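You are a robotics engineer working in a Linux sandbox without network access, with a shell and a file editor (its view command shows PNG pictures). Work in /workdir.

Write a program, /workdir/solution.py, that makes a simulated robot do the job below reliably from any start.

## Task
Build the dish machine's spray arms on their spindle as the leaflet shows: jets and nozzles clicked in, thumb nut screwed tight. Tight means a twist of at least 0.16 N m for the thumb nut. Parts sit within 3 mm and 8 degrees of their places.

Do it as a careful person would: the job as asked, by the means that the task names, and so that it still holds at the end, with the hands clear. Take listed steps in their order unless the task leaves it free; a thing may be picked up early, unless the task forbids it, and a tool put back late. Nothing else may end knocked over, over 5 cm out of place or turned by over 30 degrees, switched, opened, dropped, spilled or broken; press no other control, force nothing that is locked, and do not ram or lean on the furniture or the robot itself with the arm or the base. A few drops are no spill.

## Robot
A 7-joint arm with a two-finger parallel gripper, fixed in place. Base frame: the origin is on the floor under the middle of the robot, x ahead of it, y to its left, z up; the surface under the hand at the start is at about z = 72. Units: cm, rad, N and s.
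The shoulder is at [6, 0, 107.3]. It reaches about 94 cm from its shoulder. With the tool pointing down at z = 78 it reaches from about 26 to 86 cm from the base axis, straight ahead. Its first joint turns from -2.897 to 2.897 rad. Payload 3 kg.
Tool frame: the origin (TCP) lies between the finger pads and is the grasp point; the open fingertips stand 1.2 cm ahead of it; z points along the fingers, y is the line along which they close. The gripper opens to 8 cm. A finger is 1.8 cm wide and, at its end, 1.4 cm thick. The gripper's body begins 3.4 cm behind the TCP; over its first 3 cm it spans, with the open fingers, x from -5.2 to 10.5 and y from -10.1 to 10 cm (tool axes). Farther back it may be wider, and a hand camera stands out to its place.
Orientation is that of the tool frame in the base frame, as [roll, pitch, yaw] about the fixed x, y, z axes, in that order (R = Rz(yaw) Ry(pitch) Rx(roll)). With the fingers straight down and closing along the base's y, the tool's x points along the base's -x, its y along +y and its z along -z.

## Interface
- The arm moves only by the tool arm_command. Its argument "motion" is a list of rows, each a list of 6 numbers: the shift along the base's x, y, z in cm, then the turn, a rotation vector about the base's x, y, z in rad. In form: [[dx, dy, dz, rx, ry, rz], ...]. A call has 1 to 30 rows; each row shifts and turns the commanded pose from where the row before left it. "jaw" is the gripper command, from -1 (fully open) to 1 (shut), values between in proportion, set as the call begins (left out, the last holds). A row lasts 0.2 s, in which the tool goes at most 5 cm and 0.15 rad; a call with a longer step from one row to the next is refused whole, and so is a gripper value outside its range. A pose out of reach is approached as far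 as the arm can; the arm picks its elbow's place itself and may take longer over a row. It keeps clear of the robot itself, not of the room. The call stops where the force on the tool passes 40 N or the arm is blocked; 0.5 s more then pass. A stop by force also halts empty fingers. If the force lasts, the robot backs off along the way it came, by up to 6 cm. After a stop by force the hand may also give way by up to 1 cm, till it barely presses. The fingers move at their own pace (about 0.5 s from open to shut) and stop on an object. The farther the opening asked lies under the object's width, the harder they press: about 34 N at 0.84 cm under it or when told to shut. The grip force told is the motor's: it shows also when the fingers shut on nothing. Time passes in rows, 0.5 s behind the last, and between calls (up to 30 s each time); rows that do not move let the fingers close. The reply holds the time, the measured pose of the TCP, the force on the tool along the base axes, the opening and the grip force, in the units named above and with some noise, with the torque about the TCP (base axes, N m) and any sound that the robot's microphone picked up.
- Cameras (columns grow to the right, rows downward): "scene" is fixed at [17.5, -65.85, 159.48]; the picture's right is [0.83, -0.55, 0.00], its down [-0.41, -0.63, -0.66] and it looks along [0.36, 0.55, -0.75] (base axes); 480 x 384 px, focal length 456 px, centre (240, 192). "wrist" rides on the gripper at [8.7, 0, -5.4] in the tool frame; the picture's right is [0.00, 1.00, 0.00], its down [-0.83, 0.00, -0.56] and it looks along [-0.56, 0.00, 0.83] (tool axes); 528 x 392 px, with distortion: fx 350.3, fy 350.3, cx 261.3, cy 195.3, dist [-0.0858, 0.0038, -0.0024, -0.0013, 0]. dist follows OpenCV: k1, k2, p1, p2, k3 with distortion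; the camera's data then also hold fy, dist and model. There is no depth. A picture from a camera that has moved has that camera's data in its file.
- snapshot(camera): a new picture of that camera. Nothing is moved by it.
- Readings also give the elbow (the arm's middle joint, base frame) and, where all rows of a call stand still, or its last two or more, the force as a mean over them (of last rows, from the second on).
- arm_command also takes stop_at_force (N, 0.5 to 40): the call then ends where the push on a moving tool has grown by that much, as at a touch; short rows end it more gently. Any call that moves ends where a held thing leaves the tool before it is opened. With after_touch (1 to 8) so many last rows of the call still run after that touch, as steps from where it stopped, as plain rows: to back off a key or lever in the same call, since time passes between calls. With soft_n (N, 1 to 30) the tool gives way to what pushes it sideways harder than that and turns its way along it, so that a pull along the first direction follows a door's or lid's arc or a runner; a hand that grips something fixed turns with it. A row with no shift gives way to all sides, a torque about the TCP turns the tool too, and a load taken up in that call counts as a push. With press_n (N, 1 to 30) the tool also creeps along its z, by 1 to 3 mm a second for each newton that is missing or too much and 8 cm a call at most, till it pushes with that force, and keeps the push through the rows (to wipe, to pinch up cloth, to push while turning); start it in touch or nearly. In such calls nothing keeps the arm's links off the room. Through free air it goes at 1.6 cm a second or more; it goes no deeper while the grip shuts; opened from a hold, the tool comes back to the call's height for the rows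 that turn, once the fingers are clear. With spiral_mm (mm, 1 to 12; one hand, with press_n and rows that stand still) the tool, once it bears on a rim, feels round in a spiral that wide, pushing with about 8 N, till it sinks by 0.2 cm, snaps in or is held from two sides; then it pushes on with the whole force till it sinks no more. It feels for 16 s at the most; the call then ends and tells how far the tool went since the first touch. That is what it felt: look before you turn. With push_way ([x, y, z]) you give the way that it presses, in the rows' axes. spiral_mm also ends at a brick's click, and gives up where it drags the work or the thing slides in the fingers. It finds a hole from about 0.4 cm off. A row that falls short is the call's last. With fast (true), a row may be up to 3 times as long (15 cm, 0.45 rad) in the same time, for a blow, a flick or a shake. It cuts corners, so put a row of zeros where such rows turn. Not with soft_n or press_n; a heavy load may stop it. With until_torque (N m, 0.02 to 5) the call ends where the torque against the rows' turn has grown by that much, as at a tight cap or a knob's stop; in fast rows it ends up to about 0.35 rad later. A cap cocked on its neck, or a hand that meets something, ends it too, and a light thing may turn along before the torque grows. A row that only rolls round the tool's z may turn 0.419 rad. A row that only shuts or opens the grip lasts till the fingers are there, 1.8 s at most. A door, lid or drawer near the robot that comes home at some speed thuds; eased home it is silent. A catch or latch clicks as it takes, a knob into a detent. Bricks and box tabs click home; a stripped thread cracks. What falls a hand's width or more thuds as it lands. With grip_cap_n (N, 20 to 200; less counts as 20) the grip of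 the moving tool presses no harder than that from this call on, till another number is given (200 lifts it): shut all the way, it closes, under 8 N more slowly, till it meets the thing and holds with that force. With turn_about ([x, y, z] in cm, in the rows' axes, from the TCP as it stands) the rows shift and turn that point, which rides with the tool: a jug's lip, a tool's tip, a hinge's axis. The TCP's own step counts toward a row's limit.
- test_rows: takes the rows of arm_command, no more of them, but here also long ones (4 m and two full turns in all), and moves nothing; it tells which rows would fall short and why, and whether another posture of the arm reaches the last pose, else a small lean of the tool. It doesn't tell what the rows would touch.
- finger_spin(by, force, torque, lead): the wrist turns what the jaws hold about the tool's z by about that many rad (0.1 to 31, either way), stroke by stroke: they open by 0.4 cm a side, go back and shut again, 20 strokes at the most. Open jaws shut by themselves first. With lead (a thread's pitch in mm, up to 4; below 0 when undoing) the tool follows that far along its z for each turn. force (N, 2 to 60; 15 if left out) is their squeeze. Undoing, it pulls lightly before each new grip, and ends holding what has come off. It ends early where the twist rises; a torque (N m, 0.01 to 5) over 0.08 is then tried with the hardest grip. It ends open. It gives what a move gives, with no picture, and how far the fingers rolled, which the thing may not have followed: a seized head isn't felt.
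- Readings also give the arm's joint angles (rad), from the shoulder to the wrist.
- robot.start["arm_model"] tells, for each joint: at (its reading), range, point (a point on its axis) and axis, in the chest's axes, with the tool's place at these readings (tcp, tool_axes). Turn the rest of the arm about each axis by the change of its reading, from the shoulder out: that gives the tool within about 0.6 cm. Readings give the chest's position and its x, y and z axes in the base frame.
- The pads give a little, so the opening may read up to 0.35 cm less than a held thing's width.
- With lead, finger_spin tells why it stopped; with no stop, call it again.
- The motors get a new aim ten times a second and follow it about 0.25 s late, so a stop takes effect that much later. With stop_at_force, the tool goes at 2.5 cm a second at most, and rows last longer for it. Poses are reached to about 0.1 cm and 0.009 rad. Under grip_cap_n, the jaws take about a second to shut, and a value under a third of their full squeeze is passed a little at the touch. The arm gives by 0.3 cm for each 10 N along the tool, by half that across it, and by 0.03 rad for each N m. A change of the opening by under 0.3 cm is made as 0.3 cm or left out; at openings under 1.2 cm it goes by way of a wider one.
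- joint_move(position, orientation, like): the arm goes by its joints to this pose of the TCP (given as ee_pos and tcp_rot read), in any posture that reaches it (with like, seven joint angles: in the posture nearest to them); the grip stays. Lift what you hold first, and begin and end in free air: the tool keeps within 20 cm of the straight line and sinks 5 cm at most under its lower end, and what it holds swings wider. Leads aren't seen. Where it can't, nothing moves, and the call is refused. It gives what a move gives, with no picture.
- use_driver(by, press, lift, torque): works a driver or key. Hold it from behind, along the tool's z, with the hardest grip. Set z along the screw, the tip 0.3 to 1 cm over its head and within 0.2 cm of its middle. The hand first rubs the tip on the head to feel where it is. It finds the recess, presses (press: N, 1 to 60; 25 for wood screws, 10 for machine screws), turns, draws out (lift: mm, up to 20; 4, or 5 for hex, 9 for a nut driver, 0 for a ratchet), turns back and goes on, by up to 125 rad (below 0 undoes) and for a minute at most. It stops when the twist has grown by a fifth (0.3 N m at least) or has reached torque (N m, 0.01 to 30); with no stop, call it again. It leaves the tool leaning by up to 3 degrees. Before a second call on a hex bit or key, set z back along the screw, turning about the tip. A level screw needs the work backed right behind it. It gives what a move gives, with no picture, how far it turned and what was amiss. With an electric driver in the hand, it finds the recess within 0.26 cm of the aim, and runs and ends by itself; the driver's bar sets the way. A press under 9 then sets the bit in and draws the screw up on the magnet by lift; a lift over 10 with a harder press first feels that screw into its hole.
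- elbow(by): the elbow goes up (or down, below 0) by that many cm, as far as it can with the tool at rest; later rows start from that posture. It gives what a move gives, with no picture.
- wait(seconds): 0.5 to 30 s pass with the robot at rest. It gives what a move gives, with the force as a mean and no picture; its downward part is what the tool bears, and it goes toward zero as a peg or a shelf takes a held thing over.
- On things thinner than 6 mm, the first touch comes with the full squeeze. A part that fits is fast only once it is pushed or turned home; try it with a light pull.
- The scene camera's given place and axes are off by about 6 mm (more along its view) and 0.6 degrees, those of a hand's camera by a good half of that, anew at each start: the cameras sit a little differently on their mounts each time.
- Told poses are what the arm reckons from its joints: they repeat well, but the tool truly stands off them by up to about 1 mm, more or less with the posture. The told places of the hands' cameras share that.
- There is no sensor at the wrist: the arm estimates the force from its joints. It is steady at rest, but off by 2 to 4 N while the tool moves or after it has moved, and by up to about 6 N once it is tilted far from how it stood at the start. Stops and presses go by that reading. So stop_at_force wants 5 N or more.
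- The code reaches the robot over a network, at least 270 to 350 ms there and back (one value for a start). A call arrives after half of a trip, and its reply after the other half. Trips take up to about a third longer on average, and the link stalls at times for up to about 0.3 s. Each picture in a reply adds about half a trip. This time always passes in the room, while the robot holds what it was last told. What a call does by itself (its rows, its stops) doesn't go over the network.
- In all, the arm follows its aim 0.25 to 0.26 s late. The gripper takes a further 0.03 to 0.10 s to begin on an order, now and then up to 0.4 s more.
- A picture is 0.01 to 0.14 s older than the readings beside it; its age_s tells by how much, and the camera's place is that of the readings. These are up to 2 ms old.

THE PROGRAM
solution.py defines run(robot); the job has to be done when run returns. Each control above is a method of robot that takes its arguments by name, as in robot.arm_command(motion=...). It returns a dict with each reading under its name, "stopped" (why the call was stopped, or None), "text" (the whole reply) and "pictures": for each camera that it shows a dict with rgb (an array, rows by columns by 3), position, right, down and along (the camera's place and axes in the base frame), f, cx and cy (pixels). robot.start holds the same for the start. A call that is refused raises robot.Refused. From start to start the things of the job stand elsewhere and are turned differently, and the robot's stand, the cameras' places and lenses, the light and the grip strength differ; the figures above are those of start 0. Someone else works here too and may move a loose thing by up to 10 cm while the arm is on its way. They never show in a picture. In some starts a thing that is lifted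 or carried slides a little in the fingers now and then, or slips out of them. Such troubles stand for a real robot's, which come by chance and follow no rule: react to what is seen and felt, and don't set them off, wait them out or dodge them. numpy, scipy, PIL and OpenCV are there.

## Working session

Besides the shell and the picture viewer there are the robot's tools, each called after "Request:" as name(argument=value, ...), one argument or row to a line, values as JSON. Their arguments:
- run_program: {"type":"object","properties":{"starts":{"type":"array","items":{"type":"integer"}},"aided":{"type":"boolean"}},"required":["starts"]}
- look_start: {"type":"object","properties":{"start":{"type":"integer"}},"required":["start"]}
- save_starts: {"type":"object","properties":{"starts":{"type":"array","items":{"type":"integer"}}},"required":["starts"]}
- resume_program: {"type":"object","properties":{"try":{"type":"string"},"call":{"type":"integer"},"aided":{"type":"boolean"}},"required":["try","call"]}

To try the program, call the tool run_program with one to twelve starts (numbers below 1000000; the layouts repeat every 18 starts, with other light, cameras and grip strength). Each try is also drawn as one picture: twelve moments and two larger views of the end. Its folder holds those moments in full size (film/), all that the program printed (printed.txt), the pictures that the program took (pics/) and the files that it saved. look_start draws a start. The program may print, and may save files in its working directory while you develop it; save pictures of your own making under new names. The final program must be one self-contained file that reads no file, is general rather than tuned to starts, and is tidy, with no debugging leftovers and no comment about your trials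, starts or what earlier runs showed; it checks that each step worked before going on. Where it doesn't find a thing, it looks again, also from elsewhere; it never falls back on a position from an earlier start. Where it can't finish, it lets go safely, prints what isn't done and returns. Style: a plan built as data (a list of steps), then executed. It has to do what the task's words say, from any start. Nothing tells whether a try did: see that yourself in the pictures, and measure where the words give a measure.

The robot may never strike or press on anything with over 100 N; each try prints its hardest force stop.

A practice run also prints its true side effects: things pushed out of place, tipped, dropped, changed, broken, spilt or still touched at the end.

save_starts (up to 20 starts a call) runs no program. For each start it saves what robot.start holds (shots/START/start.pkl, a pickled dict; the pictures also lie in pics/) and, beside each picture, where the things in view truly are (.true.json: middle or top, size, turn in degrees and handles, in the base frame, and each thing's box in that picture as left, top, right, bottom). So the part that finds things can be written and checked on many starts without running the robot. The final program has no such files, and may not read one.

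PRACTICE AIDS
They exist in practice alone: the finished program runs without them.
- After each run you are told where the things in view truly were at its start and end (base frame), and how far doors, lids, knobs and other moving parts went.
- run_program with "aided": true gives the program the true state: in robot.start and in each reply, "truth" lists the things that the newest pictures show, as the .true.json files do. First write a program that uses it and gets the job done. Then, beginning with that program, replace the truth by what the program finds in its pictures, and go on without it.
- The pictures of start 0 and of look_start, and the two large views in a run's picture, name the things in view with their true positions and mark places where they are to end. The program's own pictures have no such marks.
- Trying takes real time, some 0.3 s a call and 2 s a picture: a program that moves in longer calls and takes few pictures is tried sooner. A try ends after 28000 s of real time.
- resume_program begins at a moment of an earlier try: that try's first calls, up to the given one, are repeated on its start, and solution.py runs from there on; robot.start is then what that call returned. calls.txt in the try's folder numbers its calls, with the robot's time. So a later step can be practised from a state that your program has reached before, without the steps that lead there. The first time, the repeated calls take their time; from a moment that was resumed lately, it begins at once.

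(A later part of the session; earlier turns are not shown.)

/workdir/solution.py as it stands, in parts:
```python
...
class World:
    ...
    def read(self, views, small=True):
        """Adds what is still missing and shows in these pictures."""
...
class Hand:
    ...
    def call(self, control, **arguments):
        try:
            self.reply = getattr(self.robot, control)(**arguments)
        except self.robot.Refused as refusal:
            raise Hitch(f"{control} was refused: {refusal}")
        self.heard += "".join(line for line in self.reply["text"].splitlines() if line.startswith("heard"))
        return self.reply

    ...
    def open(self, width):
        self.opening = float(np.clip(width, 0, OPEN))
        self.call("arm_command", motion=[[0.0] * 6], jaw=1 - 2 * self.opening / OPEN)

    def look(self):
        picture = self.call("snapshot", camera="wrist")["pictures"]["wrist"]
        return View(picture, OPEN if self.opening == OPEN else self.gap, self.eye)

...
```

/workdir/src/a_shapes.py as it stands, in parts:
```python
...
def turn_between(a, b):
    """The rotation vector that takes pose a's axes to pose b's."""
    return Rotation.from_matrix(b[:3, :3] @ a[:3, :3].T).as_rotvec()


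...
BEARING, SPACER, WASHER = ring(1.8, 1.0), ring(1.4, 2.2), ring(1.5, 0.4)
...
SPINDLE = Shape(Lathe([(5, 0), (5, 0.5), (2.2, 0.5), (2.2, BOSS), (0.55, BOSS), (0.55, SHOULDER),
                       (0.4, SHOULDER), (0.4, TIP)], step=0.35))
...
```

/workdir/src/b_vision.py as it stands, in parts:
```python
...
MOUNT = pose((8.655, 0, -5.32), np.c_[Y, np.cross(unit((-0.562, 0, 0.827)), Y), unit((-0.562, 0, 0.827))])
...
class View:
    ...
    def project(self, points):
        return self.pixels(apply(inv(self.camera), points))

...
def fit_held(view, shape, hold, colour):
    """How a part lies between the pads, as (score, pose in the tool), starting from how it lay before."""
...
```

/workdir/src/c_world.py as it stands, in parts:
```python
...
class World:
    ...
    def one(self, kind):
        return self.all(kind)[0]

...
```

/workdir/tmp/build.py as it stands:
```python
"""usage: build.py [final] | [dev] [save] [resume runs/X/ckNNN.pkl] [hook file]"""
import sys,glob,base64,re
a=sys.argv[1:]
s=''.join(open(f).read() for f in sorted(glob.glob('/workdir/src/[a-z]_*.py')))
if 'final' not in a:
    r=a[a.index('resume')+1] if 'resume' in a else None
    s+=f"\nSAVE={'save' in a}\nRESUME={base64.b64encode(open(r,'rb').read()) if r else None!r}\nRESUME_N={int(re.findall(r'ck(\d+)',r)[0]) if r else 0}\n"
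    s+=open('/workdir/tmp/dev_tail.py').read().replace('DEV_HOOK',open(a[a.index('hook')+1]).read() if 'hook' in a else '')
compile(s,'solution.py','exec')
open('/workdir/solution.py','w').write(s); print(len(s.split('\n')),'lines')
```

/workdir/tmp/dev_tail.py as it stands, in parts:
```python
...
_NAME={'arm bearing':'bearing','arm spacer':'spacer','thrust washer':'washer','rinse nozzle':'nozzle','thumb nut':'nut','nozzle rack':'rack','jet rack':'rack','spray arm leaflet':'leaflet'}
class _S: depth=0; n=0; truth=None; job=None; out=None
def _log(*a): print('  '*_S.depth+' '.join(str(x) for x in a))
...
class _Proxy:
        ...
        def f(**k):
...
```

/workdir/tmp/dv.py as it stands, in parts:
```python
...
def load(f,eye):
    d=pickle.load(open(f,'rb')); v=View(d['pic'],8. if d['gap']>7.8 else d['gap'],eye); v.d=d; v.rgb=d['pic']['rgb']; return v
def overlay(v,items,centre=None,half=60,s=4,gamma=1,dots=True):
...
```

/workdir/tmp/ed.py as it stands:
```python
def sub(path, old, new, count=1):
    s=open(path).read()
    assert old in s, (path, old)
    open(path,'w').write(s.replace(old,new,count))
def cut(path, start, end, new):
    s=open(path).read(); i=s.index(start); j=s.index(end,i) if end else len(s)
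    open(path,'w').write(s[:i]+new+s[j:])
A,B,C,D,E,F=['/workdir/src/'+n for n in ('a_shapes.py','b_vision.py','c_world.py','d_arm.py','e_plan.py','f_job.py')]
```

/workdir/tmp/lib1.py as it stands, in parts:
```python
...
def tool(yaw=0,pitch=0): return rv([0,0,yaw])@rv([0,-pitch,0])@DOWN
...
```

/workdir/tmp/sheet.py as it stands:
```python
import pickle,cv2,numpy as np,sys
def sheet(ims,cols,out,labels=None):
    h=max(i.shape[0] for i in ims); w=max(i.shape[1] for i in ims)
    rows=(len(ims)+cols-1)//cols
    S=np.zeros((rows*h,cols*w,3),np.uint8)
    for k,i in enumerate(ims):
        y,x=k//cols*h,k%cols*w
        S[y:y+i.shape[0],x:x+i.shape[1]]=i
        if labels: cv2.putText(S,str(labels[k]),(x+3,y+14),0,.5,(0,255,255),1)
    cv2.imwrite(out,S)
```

Request:
run_program(
  starts=[3],
  aided=true,
)

```text
start 3: the program ran to its end; ended at 5 s after 3 calls; force stops 0; side effects: none; picture: runs/012_start3/film.png
truly, at the start (base frame, cm): arm bearing middle [58.3, 24.9, 72.5], turned 139.0 degrees; wash arm middle [72.2, 2.8, 73.2], turned 88.0 degrees; arm spacer middle [57.7, -23.8, 73.1], turned 74.0 degrees; rinse arm middle [65.5, -43.4, 73.0], turned -90.0 degrees; thrust washer middle [51.5, -42.6, 74.8], turned -56.0 degrees; red jet middle [46.2, 8.8, 73.0], turned -165.0 degrees; blue jet middle [42.8, -21.7, 73.0], turned 88.0 degrees; blue jet middle [70.9, -20.8, 73.0], turned 168.0 degrees; red jet middle [47.1, -13.1, 73.0], turned -71.0 degrees; rinse nozzle middle [63.7, -10.6, 72.7], turned 61.0 degrees; rinse nozzle middle [73.2, -50.0, 72.7], turned 151.0 degrees; rinse nozzle middle [52.7, -24.4, 72.7], turned 61.0 degrees; rinse nozzle middle [51.2, -57.6, 72.7], turned 144.0 degrees; thumb nut middle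 [65.6, -21.9, 72.8], turned -12.0 degrees; nozzle rack middle [46.9, -40.8, 73.3], turned -56.0 degrees
truly, at the end (base frame, cm): arm bearing middle [58.3, 24.9, 72.5], turned 139.0 degrees; wash arm middle [72.2, 2.8, 73.2], turned 88.0 degrees; arm spacer middle [57.7, -23.8, 73.1], turned 74.0 degrees; rinse arm middle [65.5, -43.4, 73.0], turned -90.0 degrees; thrust washer middle [51.5, -42.6, 74.8], turned -56.0 degrees; red jet middle [46.2, 8.8, 73.0], turned -165.0 degrees; blue jet middle [42.8, -21.7, 73.0], turned 88.0 degrees; blue jet middle [70.9, -20.8, 73.0], turned 168.0 degrees; red jet middle [47.1, -13.1, 73.0], turned -71.0 degrees; rinse nozzle middle [63.7, -10.6, 72.7], turned 61.0 degrees; rinse nozzle middle [73.2, -50.0, 72.7], turned 151.0 degrees; rinse nozzle middle [52.7, -24.4, 72.7], turned 61.0 degrees; rinse nozzle middle [51.2, -57.6, 72.7], turned 144.0 degrees; thumb nut middle [65.6, -21.9, 72.8], turned -12.0 degrees; nozzle rack middle [46.9, -40.8, 73.3], turned -56.0 degrees
    self.reply = getattr(self.robot, control)(**arguments)
                 ~~~~~~~~~~~~~~~~~~~~~~~~~~~~^^^^^^^^^^^^^
  File "solution.py", line 1846, in f
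    if SAVE: _pk.dump(dict(pic=r['pictures']['wrist'],gap=r['finger_gap'],truth=_S.truth),open(f'v{_S.n:03d}.pkl','wb'))
                                                          ~^^^^^^^^^^^^^^
KeyError: 'finger_gap'
```

```bash
cd /workdir && python - <<'EOF'
exec(open('tmp/ed.py').read())
sub(D,'''self.call("snapshot", camera="wrist")["pictures"]''','''self.robot.snapshot(camera="wrist")["pictures"]''')
sub('tmp/dev_tail.py',"gap=r['finger_gap'],truth","gap=_S.gap,truth")
sub('tmp/dev_tail.py',"                kk={","                _S.gap=r['finger_gap']\n                kk={")
sub('tmp/dev_tail.py',"class _S: depth=0;","class _S: gap=8; depth=0;")
EOF
python tmp/build.py save
cat > tmp/undef.py <<'EOF'
import ast,builtins,sys,symtable
src=open('/workdir/solution.py').read().split('# ===== dev tail')[0]
top=symtable.symtable(src,'s','exec'); G={s.get_name() for s in top.get_symbols() if s.is_assigned() or s.is_imported() or s.is_namespace()}
used=set()
def walk(t):
    for s in t.get_symbols():
        if s.is_referenced() and (s.is_global() or t is top):
            used.add(s.get_name())
            if s.get_name() not in G and not hasattr(builtins,s.get_name()): print('undefined',s.get_name(),t.get_name())
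        if t.get_type()=='function' and s.is_local() and not s.is_referenced() and not s.is_parameter() and s.get_name()!='_' and not any(s.get_name() in c.get_frees() for c in t.get_children() if c.get_type()=='function'): print('unused local',s.get_name(),t.get_name())
    for c in t.get_children(): walk(c)
walk(top); print('unused globals',G-used)
tree=ast.parse(src); attrs={n.attr for n in ast.walk(tree) if isinstance(n,ast.Attribute) and isinstance(n.ctx,ast.Load)}
print('unused methods',[f.name for c in tree.body if isinstance(c,ast.ClassDef) for f in c.body if isinstance(f,ast.FunctionDef) and f.name not in attrs and not f.name.startswith('__')])
print('long lines',[i+1 for i,l in enumerate(src.split('\n')) if len(l)>120])
EOF
python tmp/undef.py
```

```text
1924 lines
unused local around __init__
unused local start __init__
unused local face __init__
unused local middle __init__
unused local out __init__
unused local way __init__
unused local around bore_score
unused local rough fit_held
unused local rows calibrate
unused local light calibrate
unused local fingers calibrate
unused local spread __init__
unused local spread nearest_views
unused local centre follow_arms
unused local above follow_arms
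unused local heading follow_arms
unused local band closings
unused local first closings
unused local tilts laying
unused local wash_arm working_arms
unused local heading working_arms
unused local laid spot
unused local centre turning
unused local turns turning
unused local end turning
unused local reach turning
unused local heading turning
unused local aside sweep
unused local ghosts make_room
unused local spindle over_tip
unused local view over_tip
unused local shown over_tip
unused globals {'SAVE', 'RESUME_N', 'RESUME', 'run'}
unused methods []
long lines [877, 921]
```

Request:
run_program(
  starts=[3],
  aided=true,
)

```text
start 3: the program ran to its end; ended at 382 s after 167 calls; force stops 0; side effects: wa bearing is still touched; picture: runs/013_start3/film.png
truly, at the start (base frame, cm): arm bearing middle [58.3, 24.9, 72.5], turned 139.0 degrees; wash arm middle [72.2, 2.8, 73.2], turned 88.0 degrees; arm spacer middle [57.7, -23.8, 73.1], turned 74.0 degrees; rinse arm middle [65.5, -43.4, 73.0], turned -90.0 degrees; thrust washer middle [51.5, -42.6, 74.8], turned -56.0 degrees; red jet middle [46.2, 8.8, 73.0], turned -165.0 degrees; blue jet middle [42.8, -21.7, 73.0], turned 88.0 degrees; blue jet middle [70.9, -20.8, 73.0], turned 168.0 degrees; red jet middle [47.1, -13.1, 73.0], turned -71.0 degrees; rinse nozzle middle [63.7, -10.6, 72.7], turned 61.0 degrees; rinse nozzle middle [73.2, -50.0, 72.7], turned 151.0 degrees; rinse nozzle middle [52.7, -24.4, 72.7], turned 61.0 degrees; rinse nozzle middle [51.2, -57.6, 72.7], turned 144.0 degrees; thumb nut middle [65.6, -21.9, 72.8], turned -12.0 degrees; nozzle rack middle [46.9, -40.8, 73.3], turned -56.0 degrees
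truly, at the end (base frame, cm): arm bearing middle [61.2, -16.3, 90.8], turned 82.0 degrees; wash arm middle [72.2, 2.8, 73.2], turned 88.0 degrees; arm spacer middle [57.7, -23.8, 73.1], turned 74.0 degrees; rinse arm middle [65.5, -43.4, 73.0], turned -90.0 degrees; red jet middle [46.2, 8.8, 73.0], turned -165.0 degrees; blue jet middle [34.0, -25.7, 73.1], turned 0.0 degrees; red jet middle [47.1, -13.1, 73.0], turned -71.0 degrees; rinse nozzle middle [48.8, 31.4, 72.8], turned 120.0 degrees; jet rack middle [57.5, 10.0, 73.2], turned -90.0 degrees; spray arm leaflet middle [90.9, -28.7, 85.3], turned -90.0 degrees; nozzle rack middle [46.9, -40.8, 73.3], turned -56.0 degrees
clear the space round the spindle: the fingers met something on their way to the nozzle
clear the space round the spindle: the arm did not get through: stopped in row 8: the held thing left the tool; the commanded pose is now the measured
bearing on the spindle: the bearing caught on the spindle
bearing on the spindle: the bearing caught on the spindle
bearing on the spindle: the bearing caught on the spindle
bearing on the spindle: the bearing caught on the spindle
Not done: bearing on the spindle; wash arm on the spindle; first blue jet in an inner socket; second blue jet in an inner socket; first red jet in an outer socket; second red jet in an outer socket; s
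```

```bash
cd /workdir && cut -c1-250 runs/013_start3/log.txt | sed -n '14,130p'
```

```text
  #12 arm_co {'motion': 12} t=21.7 p=[48.96, -47.22, 104.0] F=[2.4, 2.0, 1.4] gap=7.99   
  #13 snapshot
  = survey spindle@[ 61.42 -16.11  78.32] tilt=0 s=0.63
leaflet@[ 90.67 -28.96  85.01] tilt=0 s=0.81
rack@[ 46.81 -40.94  72.94] tilt=0 s=0.77 | err=[-0.09 -0.14 -0.36] ttilt=0 tyaw=-56.0
rack@[57.49  9.85 72.91] tilt=0 s=0.78 | err=[10.59 50.65 -0.39] ttilt=0 tyaw=-56.0
wash arm@[72.17  2.66 73.11] tilt=0 s=0.64 yaw=88.0 | err=[-0.03 -0.14 -0.09] ttilt=0 tyaw=88.0
rinse arm@[ 65.41 -43.57  72.9 ] tilt=0 s=0.69 yaw=90.3 | err=[-0.09 -0.17 -0.1 ] ttilt=0 tyaw=-90.0
bearing@[58.25 24.79 72.32] tilt=2 s=0.84 | err=[-0.05 -0.11 -0.18] ttilt=0 tyaw=139.0
red jet@[46.13  8.66 72.92] tilt=89 s=0.80 | err=[-0.07 -0.14 -0.08] ttilt=90 tyaw=-165.0
red jet@[ 47.05 -13.17  72.96] tilt=91 s=0.79 | err=[-0.05 -0.07 -0.04] ttilt=90 tyaw=-71.0
blue jet@[ 70.76 -20.86  73.03] tilt=88 s=0.72 | err=[-0.14 -0.06  0.03] ttilt=90 tyaw=168.0
blue jet@[ 42.72 -21.86  72.99] tilt=90 s=0.72 | err=[-0.08 -0.16 -0.01] ttilt=90 tyaw=88.0
washer@[ 51.38 -42.72  74.54] tilt=3 s=0.79 | err=[-0.12 -0.12 -0.26] ttilt=0 tyaw=-56.0
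nozzle@[ 63.6  -10.75  72.65] tilt=93 s=0.76 | err=[-0.1  -0.15 -0.05] ttilt=90 tyaw=61.0
nozzle@[ 73.07 -50.16  72.6 ] tilt=93 s=0.74 | err=[-0.13 -0.16 -0.1 ] ttilt=90 tyaw=151.0
nozzle@[ 51.12 -57.86  72.49] tilt=94 s=0.73 | err=[-0.08 -0.26 -0.21] ttilt=90 tyaw=144.0
nozzle@[ 52.57 -24.48  72.63] tilt=88 s=0.70 | err=[-0.13 -0.08 -0.07] ttilt=90 tyaw=61.0
spacer@[ 57.68 -23.96  72.85] tilt=4 s=0.79 | err=[-0.02 -0.16 -0.25] ttilt=0 tyaw=74.0
nut@[ 65.53 -22.    72.77] tilt=2 s=0.73 | err=[-0.07 -0.1  -0.03] ttilt=0 tyaw=-12.0 (34.3s)
===== step 1 measure the spindle after call 13 cpu=35
> measure_spindle
  #14 arm_co {'motion': 1, 'jaw': -1.0} t=53.2 p=[48.97, -47.2, 104.0] F=[2.4, 1.8, 1.6] gap=7.99   
  #15 arm_co {'motion': 16} t=57.5 p=[59.77, -14.39, 92.97] F=[2.0, -0.4, 1.5] gap=7.99   
  #16 snapshot
  #17 arm_co {'motion': 17} t=62.4 p=[57.83, -19.68, 92.28] F=[1.6, -0.7, 0.7] gap=7.99   
  #18 snapshot
  = measure_spindle [ 61.41 -16.07  71.97] heading 90.0 leaflet 90.0 (0.7s)
===== step 2 clear the space round the spindle after call 18 cpu=35
> make_room
  = working_arms [15, 105] (3.9s)
  > take blue jet@[ 70.76 -20.86  73.03] tilt=88 s=0.72 | err=[-0.14 -0.06  0.03] ttilt=90 tyaw=168.0
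    > plan_grip blue jet@[ 70.76 -20.86  73.03] tilt=88 s=0.72 | err=[-0.14 -0.06  0.03] ttilt=90 tyaw=168.0 False
      = plan_grip [ 70.5  -20.81  73.35] head=168 pitch=-0 o=[0.56 0.   0.32] pitch=88.3 y=0.00 c=0.2 w=2.1 op=3.6 (0.4s)
    #19 arm_co {'motion': 1, 'jaw': -1.0} t=68.9 p=[57.83, -19.69, 92.28] F=[1.6, -0.7, 0.7] gap=7.99   
    #20 arm_co {'motion': 26} t=75.0 p=[70.49, -20.64, 83.37] F=[1.4, -0.6, 2.7] gap=7.99   
    #21 snapshot
    = recognise True blue jet@[ 70.85 -20.8   73.05] tilt=87 s=0.74 | err=[-0.05  0.    0.05] ttilt=90 tyaw=168.0 (0.4s)
    > plan_grip blue jet@[ 70.85 -20.8   73.05] tilt=87 s=0.74 | err=[-0.05  0.    0.05] ttilt=90 tyaw=168.0 False
      = plan_grip [ 70.59 -20.75  73.68] head=168 pitch=-0 o=[ 0.56 -0.    0.63] pitch=87.2 y=-0.00 c=0.3 w=2.1 op=3.6 (0.4s)
    #22 arm_co {'motion': 1, 'jaw': 0.1} t=77.8 p=[70.49, -20.64, 83.38] F=[1.4, -0.6, 2.6] gap=3.63   
    #23 arm_co {'motion': 6} t=79.9 p=[70.58, -20.64, 77.15] F=[0.8, -1.0, 1.5] gap=3.63   
    #24 snapshot
    = recognise True blue jet@[ 70.82 -20.8   72.99] tilt=88 s=0.72 | err=[-0.08  0.   -0.01] ttilt=90 tyaw=168.0 (0.7s)
    > plan_grip blue jet@[ 70.82 -20.8   72.99] tilt=88 s=0.72 | err=[-0.08  0.   -0.01] ttilt=90 tyaw=168.0 False
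      = plan_grip [ 70.57 -20.74  73.31] head=168 pitch=-0 o=[ 0.56 -0.    0.32] pitch=88.3 y=0.00 c=0.2 w=2.1 op=3.6 (0.4s)
    #25 arm_co {'motion': 1, 'jaw': 0.1} t=82.4 p=[70.59, -20.64, 77.17] F=[0.8, -0.9, 1.5] gap=3.63   
    #26 arm_co {'motion': 3} t=83.8 p=[70.59, -20.6, 76.28] F=[1.5, -2.6, 1.9] gap=3.63   
    #27 arm_co {'motion': 11, 'stop_at_force': 8} t=86.9 p=[70.59, -20.66, 73.28] F=[1.8, -2.1, 2.7] gap=3.63   
    #28 arm_co {'motion': 1, 'jaw': 1.0} t=88.1 p=[70.6, -20.66, 73.29] F=[1.9, -2.1, 2.8] gap=1.97   
    #29 arm_co {'motion': 7} t=90.3 p=[70.54, -20.64, 78.26] F=[2.2, -1.8, 1.6] gap=1.97   
    > look_at_hold
      #30 snapshot
      = look_at_hold o=[ 0.63 -0.01  0.22] pitch=87.3 y=0.00 blue jet@[ 70.86 -20.75  78.05] tilt=87 s=0.64 | err=[ 0.06 -0.05  0.05] ttilt=90 tyaw=-100.0 (0.3s)
  > lay
    = spot [ 32.   -48.    73.35] head=120 pitch=-2 (0.1s)
    #31 arm_co {'motion': 19} t=96.0 p=[31.97, -47.86, 77.35] F=[0.9, -1.0, 2.7] gap=1.97   
    > look_at_hold
      #32 snapshot
      = look_at_hold o=[0.57 0.   0.27] pitch=89.1 y=-0.00 blue jet@[ 32.09 -48.15  77.05] tilt=91 s=0.65 | err=[-0.01 -0.05 -0.05] ttilt=92 tyaw=120.0 (0.0s)
    #33 arm_co {'motion': 3} t=98.0 p=[31.96, -47.91, 75.37] F=[0.5, -0.8, 1.9] gap=1.97   
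    #34 arm_co {'motion': 11, 'stop_at_force': 6} t=101.0 p=[31.98, -47.91, 73.32] F=[1.1, -2.1, 2.3] gap=1.97   
    #35 arm_co {'motion': 1, 'jaw': 0.18} t=102.0 p=[31.98, -47.91, 73.33] F=[1.2, -2.1, 2.4] gap=3.28   
    #36 arm_co {'motion': 5} t=103.8 p=[32.0, -47.92, 79.29] F=[1.6, -1.1, 1.9] gap=3.28   
  > take blue jet@[ 42.72 -21.86  72.99] tilt=90 s=0.72 | err=[-0.08 -0.16 -0.01] ttilt=90 tyaw=88.0
    > plan_grip blue jet@[ 42.72 -21.86  72.99] tilt=90 s=0.72 | err=[-0.08 -0.16 -0.01] ttilt=90 tyaw=88.0 False
      = plan_grip [ 42.72 -21.74  73.52] head=87 pitch=15 o=[0.54 0.   0.39] pitch=105.1 y=-0.00 c=0.3 w=2.1 op=3.6 (0.4s)
    #37 arm_co {'motion': 1, 'jaw': 0.1} t=105.8 p=[32.01, -47.92, 79.32] F=[0.6, -2.3, 1.6] gap=3.57   
    #38 arm_co {'motion': 15} t=109.8 p=[42.71, -21.72, 83.52] F=[0.1, -1.6, 2.1] gap=3.57   
    #39 snapshot
    = recognise True blue jet@[ 42.78 -21.72  72.92] tilt=89 s=0.76 | err=[-0.02 -0.02 -0.08] ttilt=90 tyaw=88.0 (0.3s)
    > plan_grip blue jet@[ 42.78 -21.72  72.92] tilt=89 s=0.76 | err=[-0.02 -0.02 -0.08] ttilt=90 tyaw=88.0 False
      = plan_grip [ 42.78 -21.61  73.52] head=88 pitch=15 o=[0.54 0.   0.46] pitch=104.0 y=-0.00 c=0.3 w=2.1 op=3.6 (0.3s)
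    #40 arm_co {'motion': 1, 'jaw': 0.1} t=112.0 p=[42.71, -21.73, 83.52] F=[0.2, -1.6, 2.2] gap=3.57   
    #41 arm_co {'motion': 6} t=114.0 p=[42.75, -21.57, 77.01] F=[0.4, 0.1, 2.4] gap=3.57   
    #42 snapshot
    = recognise True blue jet@[ 42.76 -21.77  73.  ] tilt=90 s=0.73 | err=[-0.04 -0.07  0.  ] ttilt=90 tyaw=88.0 (0.6s)
    > plan_grip blue jet@[ 42.76 -21.77  73.  ] tilt=90 s=0.73 | err=[-0.04 -0.07  0.  ] ttilt=90 tyaw=88.0 False
      = plan_grip [ 42.76 -21.65  73.53] head=89 pitch=15 o=[ 0.54 -0.    0.4 ] pitch=104.5 y=-0.00 c=0.3 w=2.1 op=3.6 (0.4s)
    #43 arm_co {'motion': 1, 'jaw': 0.1} t=116.5 p=[42.74, -21.57, 77.01] F=[0.4, 0.1, 2.5] gap=3.57   
    #44 arm_co {'motion': 3} t=118.0 p=[42.75, -21.56, 76.5] F=[1.1, -0.6, 2.8] gap=3.57   
    #45 arm_co {'motion': 11, 'stop_at_force': 8} t=121.0 p=[42.73, -21.61, 73.53] F=[1.5, -0.5, 2.5] gap=3.57   
    #46 arm_co {'motion': 1, 'jaw': 1.0} t=122.2 p=[42.73, -21.62, 73.54] F=[1.5, -0.6, 2.6] gap=1.97   
    #47 arm_co {'motion': 7} t=124.5 p=[42.74, -21.61, 78.52] F=[0.2, -0.9, -0.2] gap=1.97   
    > look_at_hold
      #48 snapshot
      = look_at_hold o=[0.05 0.   0.66] pitch=118.0 y=-0.00 blue jet@[ 42.74 -21.24  77.77] tilt=103 s=0.68 | err=[-0.06  0.46 -0.23] ttilt=90 tyaw=-125.0 (0.3s)
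  > lay
    = spot [ 34.   -26.    73.69] head=90 pitch=28 (0.1s)
    #49 arm_co {'motion': 8} t=127.8 p=[33.95, -25.94, 77.66] F=[1.6, 0.2, 1.7] gap=1.97   
    > look_at_hold
      #50 snapshot
      = look_at_hold o=[0.01 0.   0.68] pitch=118.2 y=-0.01 blue jet@[ 33.94 -25.37  77.03] tilt=90 s=0.70 | err=[-0.06  0.53 -0.17] ttilt=77 tyaw=-92.0 (0.0s)
    #51 arm_co {'motion': 3} t=129.8 p=[33.99, -25.95, 75.66] F=[1.9, 0.9, 1.2] gap=1.97   
    #52 arm_co {'motion': 11, 'stop_at_force': 6} t=132.8 p=[33.99, -26.0, 73.68] F=[1.4, 0.4, 2.1] gap=1.97   
    #53 arm_co {'motion': 1, 'jaw': 0.18} t=134.0 p=[33.99, -26.0, 73.69] F=[1.5, 0.4, 2.3] gap=3.28   
    #54 arm_co {'motion': 5} t=135.9 p=[33.97, -25.95, 79.69] F=[2.0, 1.0, 2.0] gap=3.28   
  > take nozzle@[ 63.6  -10.75  72.65] tilt=93 s=0.76 | err=[-0.1  -0.15 -0.05] ttilt=90 tyaw=61.0
    > plan_grip nozzle@[ 63.6  -10.75  72.65] tilt=93 s=0.76 | err=[-0.1  -0.15 -0.05] ttilt=90 tyaw=61.0 False
      = plan_grip [ 63.37 -10.62  73.61] head=149 pitch=-45 o=[-0.72 -0.    0.6 ] pitch=-138.4 y=0.00 c=2.4 w=1.48 op=2.2 (0.4s)
    #55 arm_co {'motion': 1, 'jaw': 0.18} t=139.5 p=[33.97, -25.95, 79.68] F=[1.9, 1.0, 2.0] gap=3.28   
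    #56 arm_co {'motion': 26} t=145.7 p=[63.37, -10.55, 83.65] F=[1.2, -2.4, 1.6] gap=3.28   
    #57 snapshot
    = recognise True nozzle@[ 63.64 -10.63  72.66] tilt=90 s=0.77 | err=[-0.06 -0.03 -0.04] ttilt=90 tyaw=61.0 (0.3s)
    > plan_grip nozzle@[ 63.64 -10.63  72.66] tilt=90 s=0.77 | err=[-0.06 -0.03 -0.04] ttilt=90 tyaw=61.0 False
      = plan_grip [ 63.45 -10.52  73.59] head=150 pitch=-45 o=[-0.75  0.    0.57] pitch=-134.6 y=0.00 c=2.4 w=1.48 op=2.2 (0.3s)
    #58 arm_co {'motion': 1, 'jaw': 0.46} t=148.1 p=[63.37, -10.55, 83.66] F=[1.2, -2.4, 1.6] gap=2.18   
    #59 arm_co {'motion': 6} t=150.2 p=[63.49, -10.46, 77.11] F=[0.9, -3.3, 4.2] gap=2.18   
    #60 snapshot
    = recognise True nozzle@[ 63.64 -10.62  72.55] tilt=89 s=0.79 | err=[-0.06 -0.02 -0.15] ttilt=90 tyaw=61.0 (0.6s)
    > plan_grip nozzle@[ 63.64 -10.62  72.55] tilt=89 s=0.79 | err=[-0.06 -0.02 -0.15] ttilt=90 tyaw=61.0 False
      = plan_grip [ 63.46 -10.51  73.61] head=149 pitch=-40 o=[-0.78 -0.    0.73] pitch=-129.3 y=-0.00 c=2.7 w=1.48 op=2.2 (0.3s)
    #61 arm_co {'motion': 1, 'jaw': 0.46} t=152.6 p=[63.49, -10.46, 77.11] F=[0.9, -3.3, 4.2] gap=2.18   
    #62 arm_co {'motion': 3} t=154.0 p=[63.54, -10.43, 76.6] F=[1.4, -2.6, 2.4] gap=2.18   
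    #63 arm_co {'motion': 11, 'stop_at_force': 8} t=157.1 p=[63.46, -10.45, 74.09] F=[0.7, -2.6, 2.4] gap=2.18  stopped in row 11: the force on the tool changed by as much as was asked; the commanded pose now lies on the row's line, as far along as t
    !! HITCH take the fingers met something on their way to the nozzle
  !! HITCH make_room the fingers met something on their way to the nozzle
```

```bash
cd /workdir && cat > tmp/lg.sh <<'EOF'
#!/bin/bash
# lg.sh run from to : compact log view
sed -n "${2:-1},${3:-\$}p" /workdir/runs/$1*/log.txt | grep -v '> plan_grip\|> look_at_hold\|snapshot\|'"'jaw'"'.*NOPE' | sed -e 's/^ *//' -e "s/arm_co //" -e "s/'//g" -e 's/motion: /m/' -e 's/stop_at_force: /saf/' -e 's/the force on the tool changed.*of\b//' -e 's/: the force on the tool changed[^[]*//' -e 's/  */ /g' -e 's/ t=[0-9.]*//' | cut -c1-${W:-200}
EOF
chmod +x tmp/lg.sh; tmp/lg.sh 013 131 330 | grep -v "^#.*jaw" | tail -105
```

```text
#87 {m6} p=[52.54, -24.56, 76.78] F=[1.7, -0.1, 2.9] gap=3.02 
= recognise True nozzle@[ 52.61 -24.47 72.63] tilt=90 s=0.81 | err=[-0.09 -0.07 -0.07] ttilt=90 tyaw=61.0 (0.7s)
= plan_grip [ 52.5 -24.65 73.3 ] head=-120 pitch=-0 o=[0.56 0. 0.66] pitch=89.9 y=0.00 c=0.2 w=1.48 op=3.0 (0.3s)
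#90 {m3} p=[52.52, -24.55, 76.3] F=[2.1, -1.1, 2.0] gap=3.02 
#91 {m11, saf8} p=[52.56, -24.56, 73.31] F=[1.2, -0.1, 3.5] gap=3.02 
#93 {m7} p=[52.53, -24.53, 78.23] F=[1.6, -2.7, 1.5] gap=1.39 
= look_at_hold o=[ 0.53 -0.01 0.6 ] pitch=90.4 y=0.00 nozzle@[ 52.62 -24.42 77.64] tilt=90 s=0.77 | err=[ 0.02 -0.02 -0.06] ttilt=90 tyaw=-51.0 (0.0s)
> lay
= spot [ 29. -58. 73.38] head=120 pitch=0 (0.2s)
#95 {m30} p=[34.53, -50.36, 78.28] F=[2.3, 1.4, 0.0] gap=1.39 
#96 {m13} p=[30.11, -56.58, 78.34] F=[2.9, -1.7, 0.9] gap=0.0 stopped in row 8: the held thing left the tool; the commanded pose is now the measured one [stopped in row 8: the held thing left the tool
!! HITCH lay the arm did not get through: stopped in row 8: the held thing left the tool; the commanded pose is now the measured one
!! HITCH make_room the arm did not get through: stopped in row 8: the held thing left the tool; the commanded pose is now the measured one
clear the space round the spindle: the arm did not get through: stopped in row 8: the held thing left the tool; the commanded pose is now the measured one
> recover
#97 {m4} p=[30.1, -56.55, 82.3] F=[1.6, -2.0, 0.5] gap=0.0 
===== step 2 clear the space round the spindle after call 97 cpu=58
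> make_room
#99 {m12} p=[29.89, -63.1, 95.95] F=[1.4, -1.2, 2.2] gap=7.99 
#101 {m22} p=[24.61, -53.07, 95.99] F=[1.6, -2.2, 3.2] gap=7.99 
> _read
= _read [] (3.4s)
> take nut@[ 65.53 -22. 72.77] tilt=2 s=0.73 | err=[-0.07 -0.1 -0.03] ttilt=0 tyaw=-12.0
= plan_grip [ 65.51 -22.01 73.39] head=-30 pitch=-0 o=[-0.03 0. 1.42] pitch=-1.9 y=-0.00 c=0.4 w=3.4 op=4.9 (2.2s)
> study nut@[ 65.53 -22. 72.77] tilt=2 s=0.73 | err=[-0.07 -0.1 -0.03] ttilt=0 tyaw=-12.0
#104 {m19} p=[65.01, -21.79, 85.19] F=[2.7, -1.1, 1.4] gap=7.99 
#106 {m15} p=[65.69, -21.4, 85.16] F=[1.5, -0.8, 1.7] gap=7.99 
#108 {m30} p=[65.71, -21.98, 85.2] F=[1.3, -1.5, 1.4] gap=7.99 
#109 {m11} p=[65.71, -22.21, 85.22] F=[0.4, 0.4, 2.6] gap=7.99 
#110 {m3} p=[65.87, -22.37, 85.17] F=[1.6, -1.1, 3.3] gap=7.99 
#111 elbow {by: 6.13} p=[65.87, -22.4, 85.16] F=[0.9, -1.3, 1.8] gap=7.99 
#112 {m3} p=[65.87, -22.4, 85.16] F=[1.2, -1.6, 1.6] gap=7.99 
= recognise True nut@[ 65.55 -21.95 72.79] tilt=0 s=0.79 | err=[-0.05 -0.05 -0.01] ttilt=0 tyaw=-12.0 (0.9s)
= plan_grip [ 65.54 -21.95 73.35] head=135 pitch=-0 o=[ 0. -0. 1.36] pitch=0.0 y=0.00 c=0.3 w=3.4 op=4.9 (2.0s)
#115 {m5} p=[65.52, -21.9, 83.38] F=[0.0, -1.1, 1.9] gap=7.99 
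= recognise True nut@[ 65.51 -21.91 72.69] tilt=0 s=0.75 | err=[-0.09 -0.01 -0.11] ttilt=0 tyaw=-12.0 (0.4s)
= plan_grip [ 65.5 -21.91 73.37] head=135 pitch=-0 o=[-0. 0. 1.48] pitch=-0.2 y=0.00 c=0.4 w=3.4 op=4.9 (2.2s)
#118 {m6} p=[65.48, -21.9, 76.87] F=[0.7, 0.0, 2.7] gap=4.9 
= recognise True nut@[ 65.54 -21.91 72.75] tilt=0 s=0.73 | err=[-0.06 -0.01 -0.05] ttilt=0 tyaw=-12.0 (0.7s)
= plan_grip [ 65.53 -21.91 73.37] head=135 pitch=-0 o=[ 0. -0. 1.42] pitch=0.2 y=0.00 c=0.4 w=3.4 op=4.9 (2.1s)
#121 {m3} p=[65.49, -21.88, 76.4] F=[1.7, -1.8, 1.9] gap=4.9 
#122 {m11, saf8} p=[65.49, -21.89, 73.37] F=[1.1, -1.2, 1.0] gap=4.9 
#124 {m7} p=[65.53, -21.88, 78.4] F=[1.6, 0.5, 0.0] gap=3.36 
= look_at_hold o=[-0.04 -0. 1.44] pitch=0.1 y=-0.00 nut@[ 65.51 -21.91 77.75] tilt=0 s=0.58 | err=[-0.09 -0.01 -0.05] ttilt=0 tyaw=-12.0 (0.3s)
> lay
= spot [ 39. -57. 73.49] head=90 pitch=0 (0.3s)
#126 {m17} p=[39.04, -56.98, 77.48] F=[0.0, -1.0, 1.7] gap=3.36 
= look_at_hold o=[-0.05 0. 1.44] pitch=-0.0 y=-0.00 nut@[ 39.03 -56.98 76.83] tilt=0 s=0.62 | err=[-0.07 0.12 -0.07] ttilt=0 tyaw=-57.0 (0.3s)
#128 {m3} p=[39.01, -56.94, 75.48] F=[0.7, -0.6, 1.2] gap=3.36 
#129 {m11, saf6} p=[39.02, -56.96, 73.5] F=[1.6, -1.0, 1.6] gap=3.36 
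#131 {m5} p=[39.0, -56.99, 79.52] F=[0.9, -0.7, 0.8] gap=4.56 
===== step 3 bearing on the spindle after call 131 cpu=77
> thread bearing
> take bearing@[58.25 24.79 72.32] tilt=2 s=0.84 | err=[-0.05 -0.11 -0.18] ttilt=0 tyaw=139.0
= plan_grip [58.26 24.79 73.34] head=105 pitch=0 o=[0.02 0. 1.52] pitch=2.0 y=-0.00 c=1.5 w=3.6 op=5.1 (0.6s)
#133 {m24} p=[58.27, 24.72, 83.32] F=[1.3, -1.5, 1.0] gap=5.05 
= recognise True bearing@[58.22 24.95 72.23] tilt=1 s=0.85 | err=[-0.08 0.05 -0.27] ttilt=0 tyaw=139.0 (0.2s)
= plan_grip [58.24 24.95 73.37] head=105 pitch=-0 o=[-0. 0. 1.64] pitch=-0.3 y=-0.00 c=1.7 w=3.6 op=5.1 (0.6s)
#136 {m6} p=[58.28, 24.88, 76.9] F=[1.4, 0.4, 1.7] gap=5.05 
= recognise True bearing@[58.26 24.91 72.37] tilt=2 s=0.75 | err=[-0.04 0.01 -0.13] ttilt=0 tyaw=139.0 (0.3s)
= plan_grip [58.25 24.9 73.39] head=105 pitch=-0 o=[ 0.02 -0. 1.52] pitch=1.9 y=0.00 c=1.5 w=3.6 op=5.1 (0.6s)
#139 {m3} p=[58.29, 24.8, 76.45] F=[2.8, 0.5, 2.5] gap=5.05 
#140 {m11, saf8} p=[58.3, 24.84, 73.38] F=[0.9, -0.7, 4.6] gap=5.05 
#142 {m7} p=[58.27, 24.82, 78.42] F=[1.1, -1.8, 0.9] gap=3.51 
= look_at_hold o=[-0.26 0.01 1.56] pitch=0.8 y=-0.01 bearing@[58.19 25.04 77.37] tilt=1 s=0.63 | err=[-0.11 0.14 -0.13] ttilt=0 tyaw=139.0 (0.0s)
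#144 {m19} p=[61.29, -16.39, 88.44] F=[1.8, 1.9, 2.0] gap=3.51 
= look_at_hold o=[-0.28 0.01 1.58] pitch=0.7 y=-0.01 bearing@[ 61.48 -16.21 87.35] tilt=0 s=0.77 | err=[ 0.18 0.09 -0.25] ttilt=1 tyaw=77.0 (0.0s)
#146 {m4} p=[61.26, -16.39, 87.0] F=[0.5, -1.3, 1.3] gap=3.51 
#147 {m23, saf7} p=[61.28, -16.28, 84.88] F=[3.4, 3.2, 3.8] gap=3.51 stopped in row 11["stopped in row 11: the force on the tool changed by as much as was asked; the commanded pose now lies on the row
#148 {m3} p=[61.16, -16.38, 87.81] F=[0.6, 0.1, 2.5] gap=3.5 
!! HITCH thread the bearing caught on the spindle
bearing on the spindle: the bearing caught on the spindle
> recover
#149 {m4} p=[61.16, -16.34, 91.78] F=[1.4, -0.7, 1.0] gap=3.5 
===== step 3 bearing on the spindle after call 149 cpu=80
> thread bearing
#150 {m5} p=[61.2, -16.3, 88.4] F=[3.3, -0.9, 3.5] gap=3.5 
= look_at_hold o=[-0.29 0.01 1.55] pitch=0.1 y=-0.01 bearing@[ 61.39 -16.14 87.34] tilt=1 s=0.78 | err=[ 0.09 0.06 -0.16] ttilt=2 tyaw=78.0 (0.0s)
#152 {m4} p=[61.2, -16.3, 86.91] F=[-0.9, 1.0, 3.2] gap=3.5 
#153 {m23, saf7} p=[61.24, -16.2, 84.8] F=[2.2, -1.2, 1.8] gap=3.5 stopped in row 12["stopped in row 12: the force on the tool changed by as much as was asked; the commanded pose now lies on the rows 
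#154 {m3} p=[61.17, -16.36, 87.69] F=[1.7, 0.3, 0.6] gap=3.5 
!! HITCH thread the bearing caught on the spindle
bearing on the spindle: the bearing caught on the spindle
> recover
#155 {m4} p=[61.19, -16.33, 91.68] F=[-1.0, -1.6, 1.7] gap=3.5 
===== step 3 bearing on the spindle after call 155 cpu=80
> thread bearing
#156 {m5} p=[61.24, -16.24, 88.45] F=[-0.4, -0.3, 1.5] gap=3.5 
= look_at_hold o=[-0.31 0.02 1.54] pitch=-1.4 y=-0.01 bearing@[ 61.46 -16.08 87.38] tilt=1 s=0.78 | err=[ 0.16 0.12 -0.12] ttilt=3 tyaw=79.0 (0.0s)
#158 {m4} p=[61.31, -16.23, 86.91] F=[1.6, -1.2, 3.4] gap=3.5 
#159 {m23, saf7} p=[61.29, -16.15, 84.75] F=[2.7, 0.5, 2.2] gap=3.5 stopped in row 12["stopped in row 12: the force on the tool changed by as much as was asked; the commanded pose now lies on the rows
#160 {m3} p=[61.16, -16.29, 87.73] F=[0.9, -0.4, 1.1] gap=3.5 
!! HITCH thread the bearing caught on the spindle
bearing on the spindle: the bearing caught on the spindle
> recover
#161 {m4} p=[61.18, -16.34, 91.71] F=[1.4, -0.2, 1.2] gap=3.5 
===== step 3 bearing on the spindle after call 161 cpu=81
> thread bearing
#162 {m5} p=[61.27, -16.27, 88.36] F=[1.7, -0.7, 1.0] gap=3.49 
= look_at_hold o=[-0.33 0.01 1.55] pitch=-1.2 y=-0.01 bearing@[ 61.44 -16.11 87.3 ] tilt=0 s=0.78 | err=[ 0.04 0.09 -0.2 ] ttilt=1 tyaw=81.0 (0.0s)
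#164 {m4} p=[61.27, -16.26, 86.89] F=[-0.9, -2.2, 3.8] gap=3.49 
#165 {m23, saf7} p=[61.27, -16.22, 84.78] F=[2.8, -1.3, 1.5] gap=3.49 stopped in row 12["stopped in row 12: the force on the tool changed by as much as was asked; the commanded pose now lies on the ro
#166 {m3} p=[61.17, -16.35, 87.77] F=[0.3, -0.8, 1.9] gap=3.49 
!! HITCH thread the bearing caught on the spindle
bearing on the spindle: the bearing caught on the spindle
```

```bash
cd /workdir && cat >> tmp/dv.py <<'EOF'
def _revive(o,memo):
    if id(o) in memo: return memo[id(o)]
    if isinstance(o,dict) and '__cls' in o:
        x=memo[id(o)]=object.__new__(globals()[o['__cls']]); x.__dict__.update({k:_revive(v,memo) for k,v in o.items() if k!='__cls'}); return x
    if isinstance(o,dict): return {k:_revive(v,memo) for k,v in o.items()}
    if isinstance(o,list): return [_revive(v,memo) for v in o]
    if isinstance(o,tuple): return tuple(_revive(v,memo) for v in o)
    return o
def rdir(n): return glob.glob(f'/workdir/runs/{n}*')[0]
def ck(run,n):
    """latest checkpoint at or before call n -> (state, eye)"""
    f=[f for f in sorted(glob.glob(rdir(run)+'/ck*.pkl')) if int(f[-7:-4])<=n][-1]
    i,st,eye,aim,op=_revive(pickle.load(open(f,'rb')),{}); return st,eye
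def vw(run,n,eye=None): return load(f'{rdir(run)}/v{n:03d}.pkl',eye or ck(run,n)[1])
EOF
cat > tmp/a1.py <<'EOF'
exec(open('tmp/dv.py').read())
st,eye=ck('013',149); w=st['world']; h=st['held']
print(eye.mount, turn_between(MOUNT,eye.mount))
ims=[]
v=vw('013',145); s,hold=fit_held(v,BEARING,h.hold,'green'); print(s,hold[:3,3])
sp=w.one('spindle')
ims.append(overlay(v,[(BEARING,v.tool@hold)],half=(110,90),s=3.5))
ims.append(overlay(v,[(BEARING,v.tool@hold)],half=(110,90),s=3.5,dots=False))
ims.append(overlay(v,[(SPINDLE,sp.at)],half=(110,130),s=3.5,centre=v.project(sp.at[:3,3]+Z*5)))
v=vw('013',16,eye)
ims.append(overlay(v,[(SPINDLE,sp.at)],half=(110,130),s=3.5,centre=v.project(sp.at[:3,3]+Z*7)))
sheet(ims,2,'tmp/a.png')
EOF
python tmp/a1.py
```

```text
[[ 0.005 -0.827 -0.562  8.592]
 [ 1.     0.004  0.002 -0.137]
 [ 0.001 -0.562  0.827 -5.108]
 [ 0.     0.     0.     1.   ]] [ 0.001  0.    -0.005]
0.7726002990841814 [-0.284  0.009  1.577]
```

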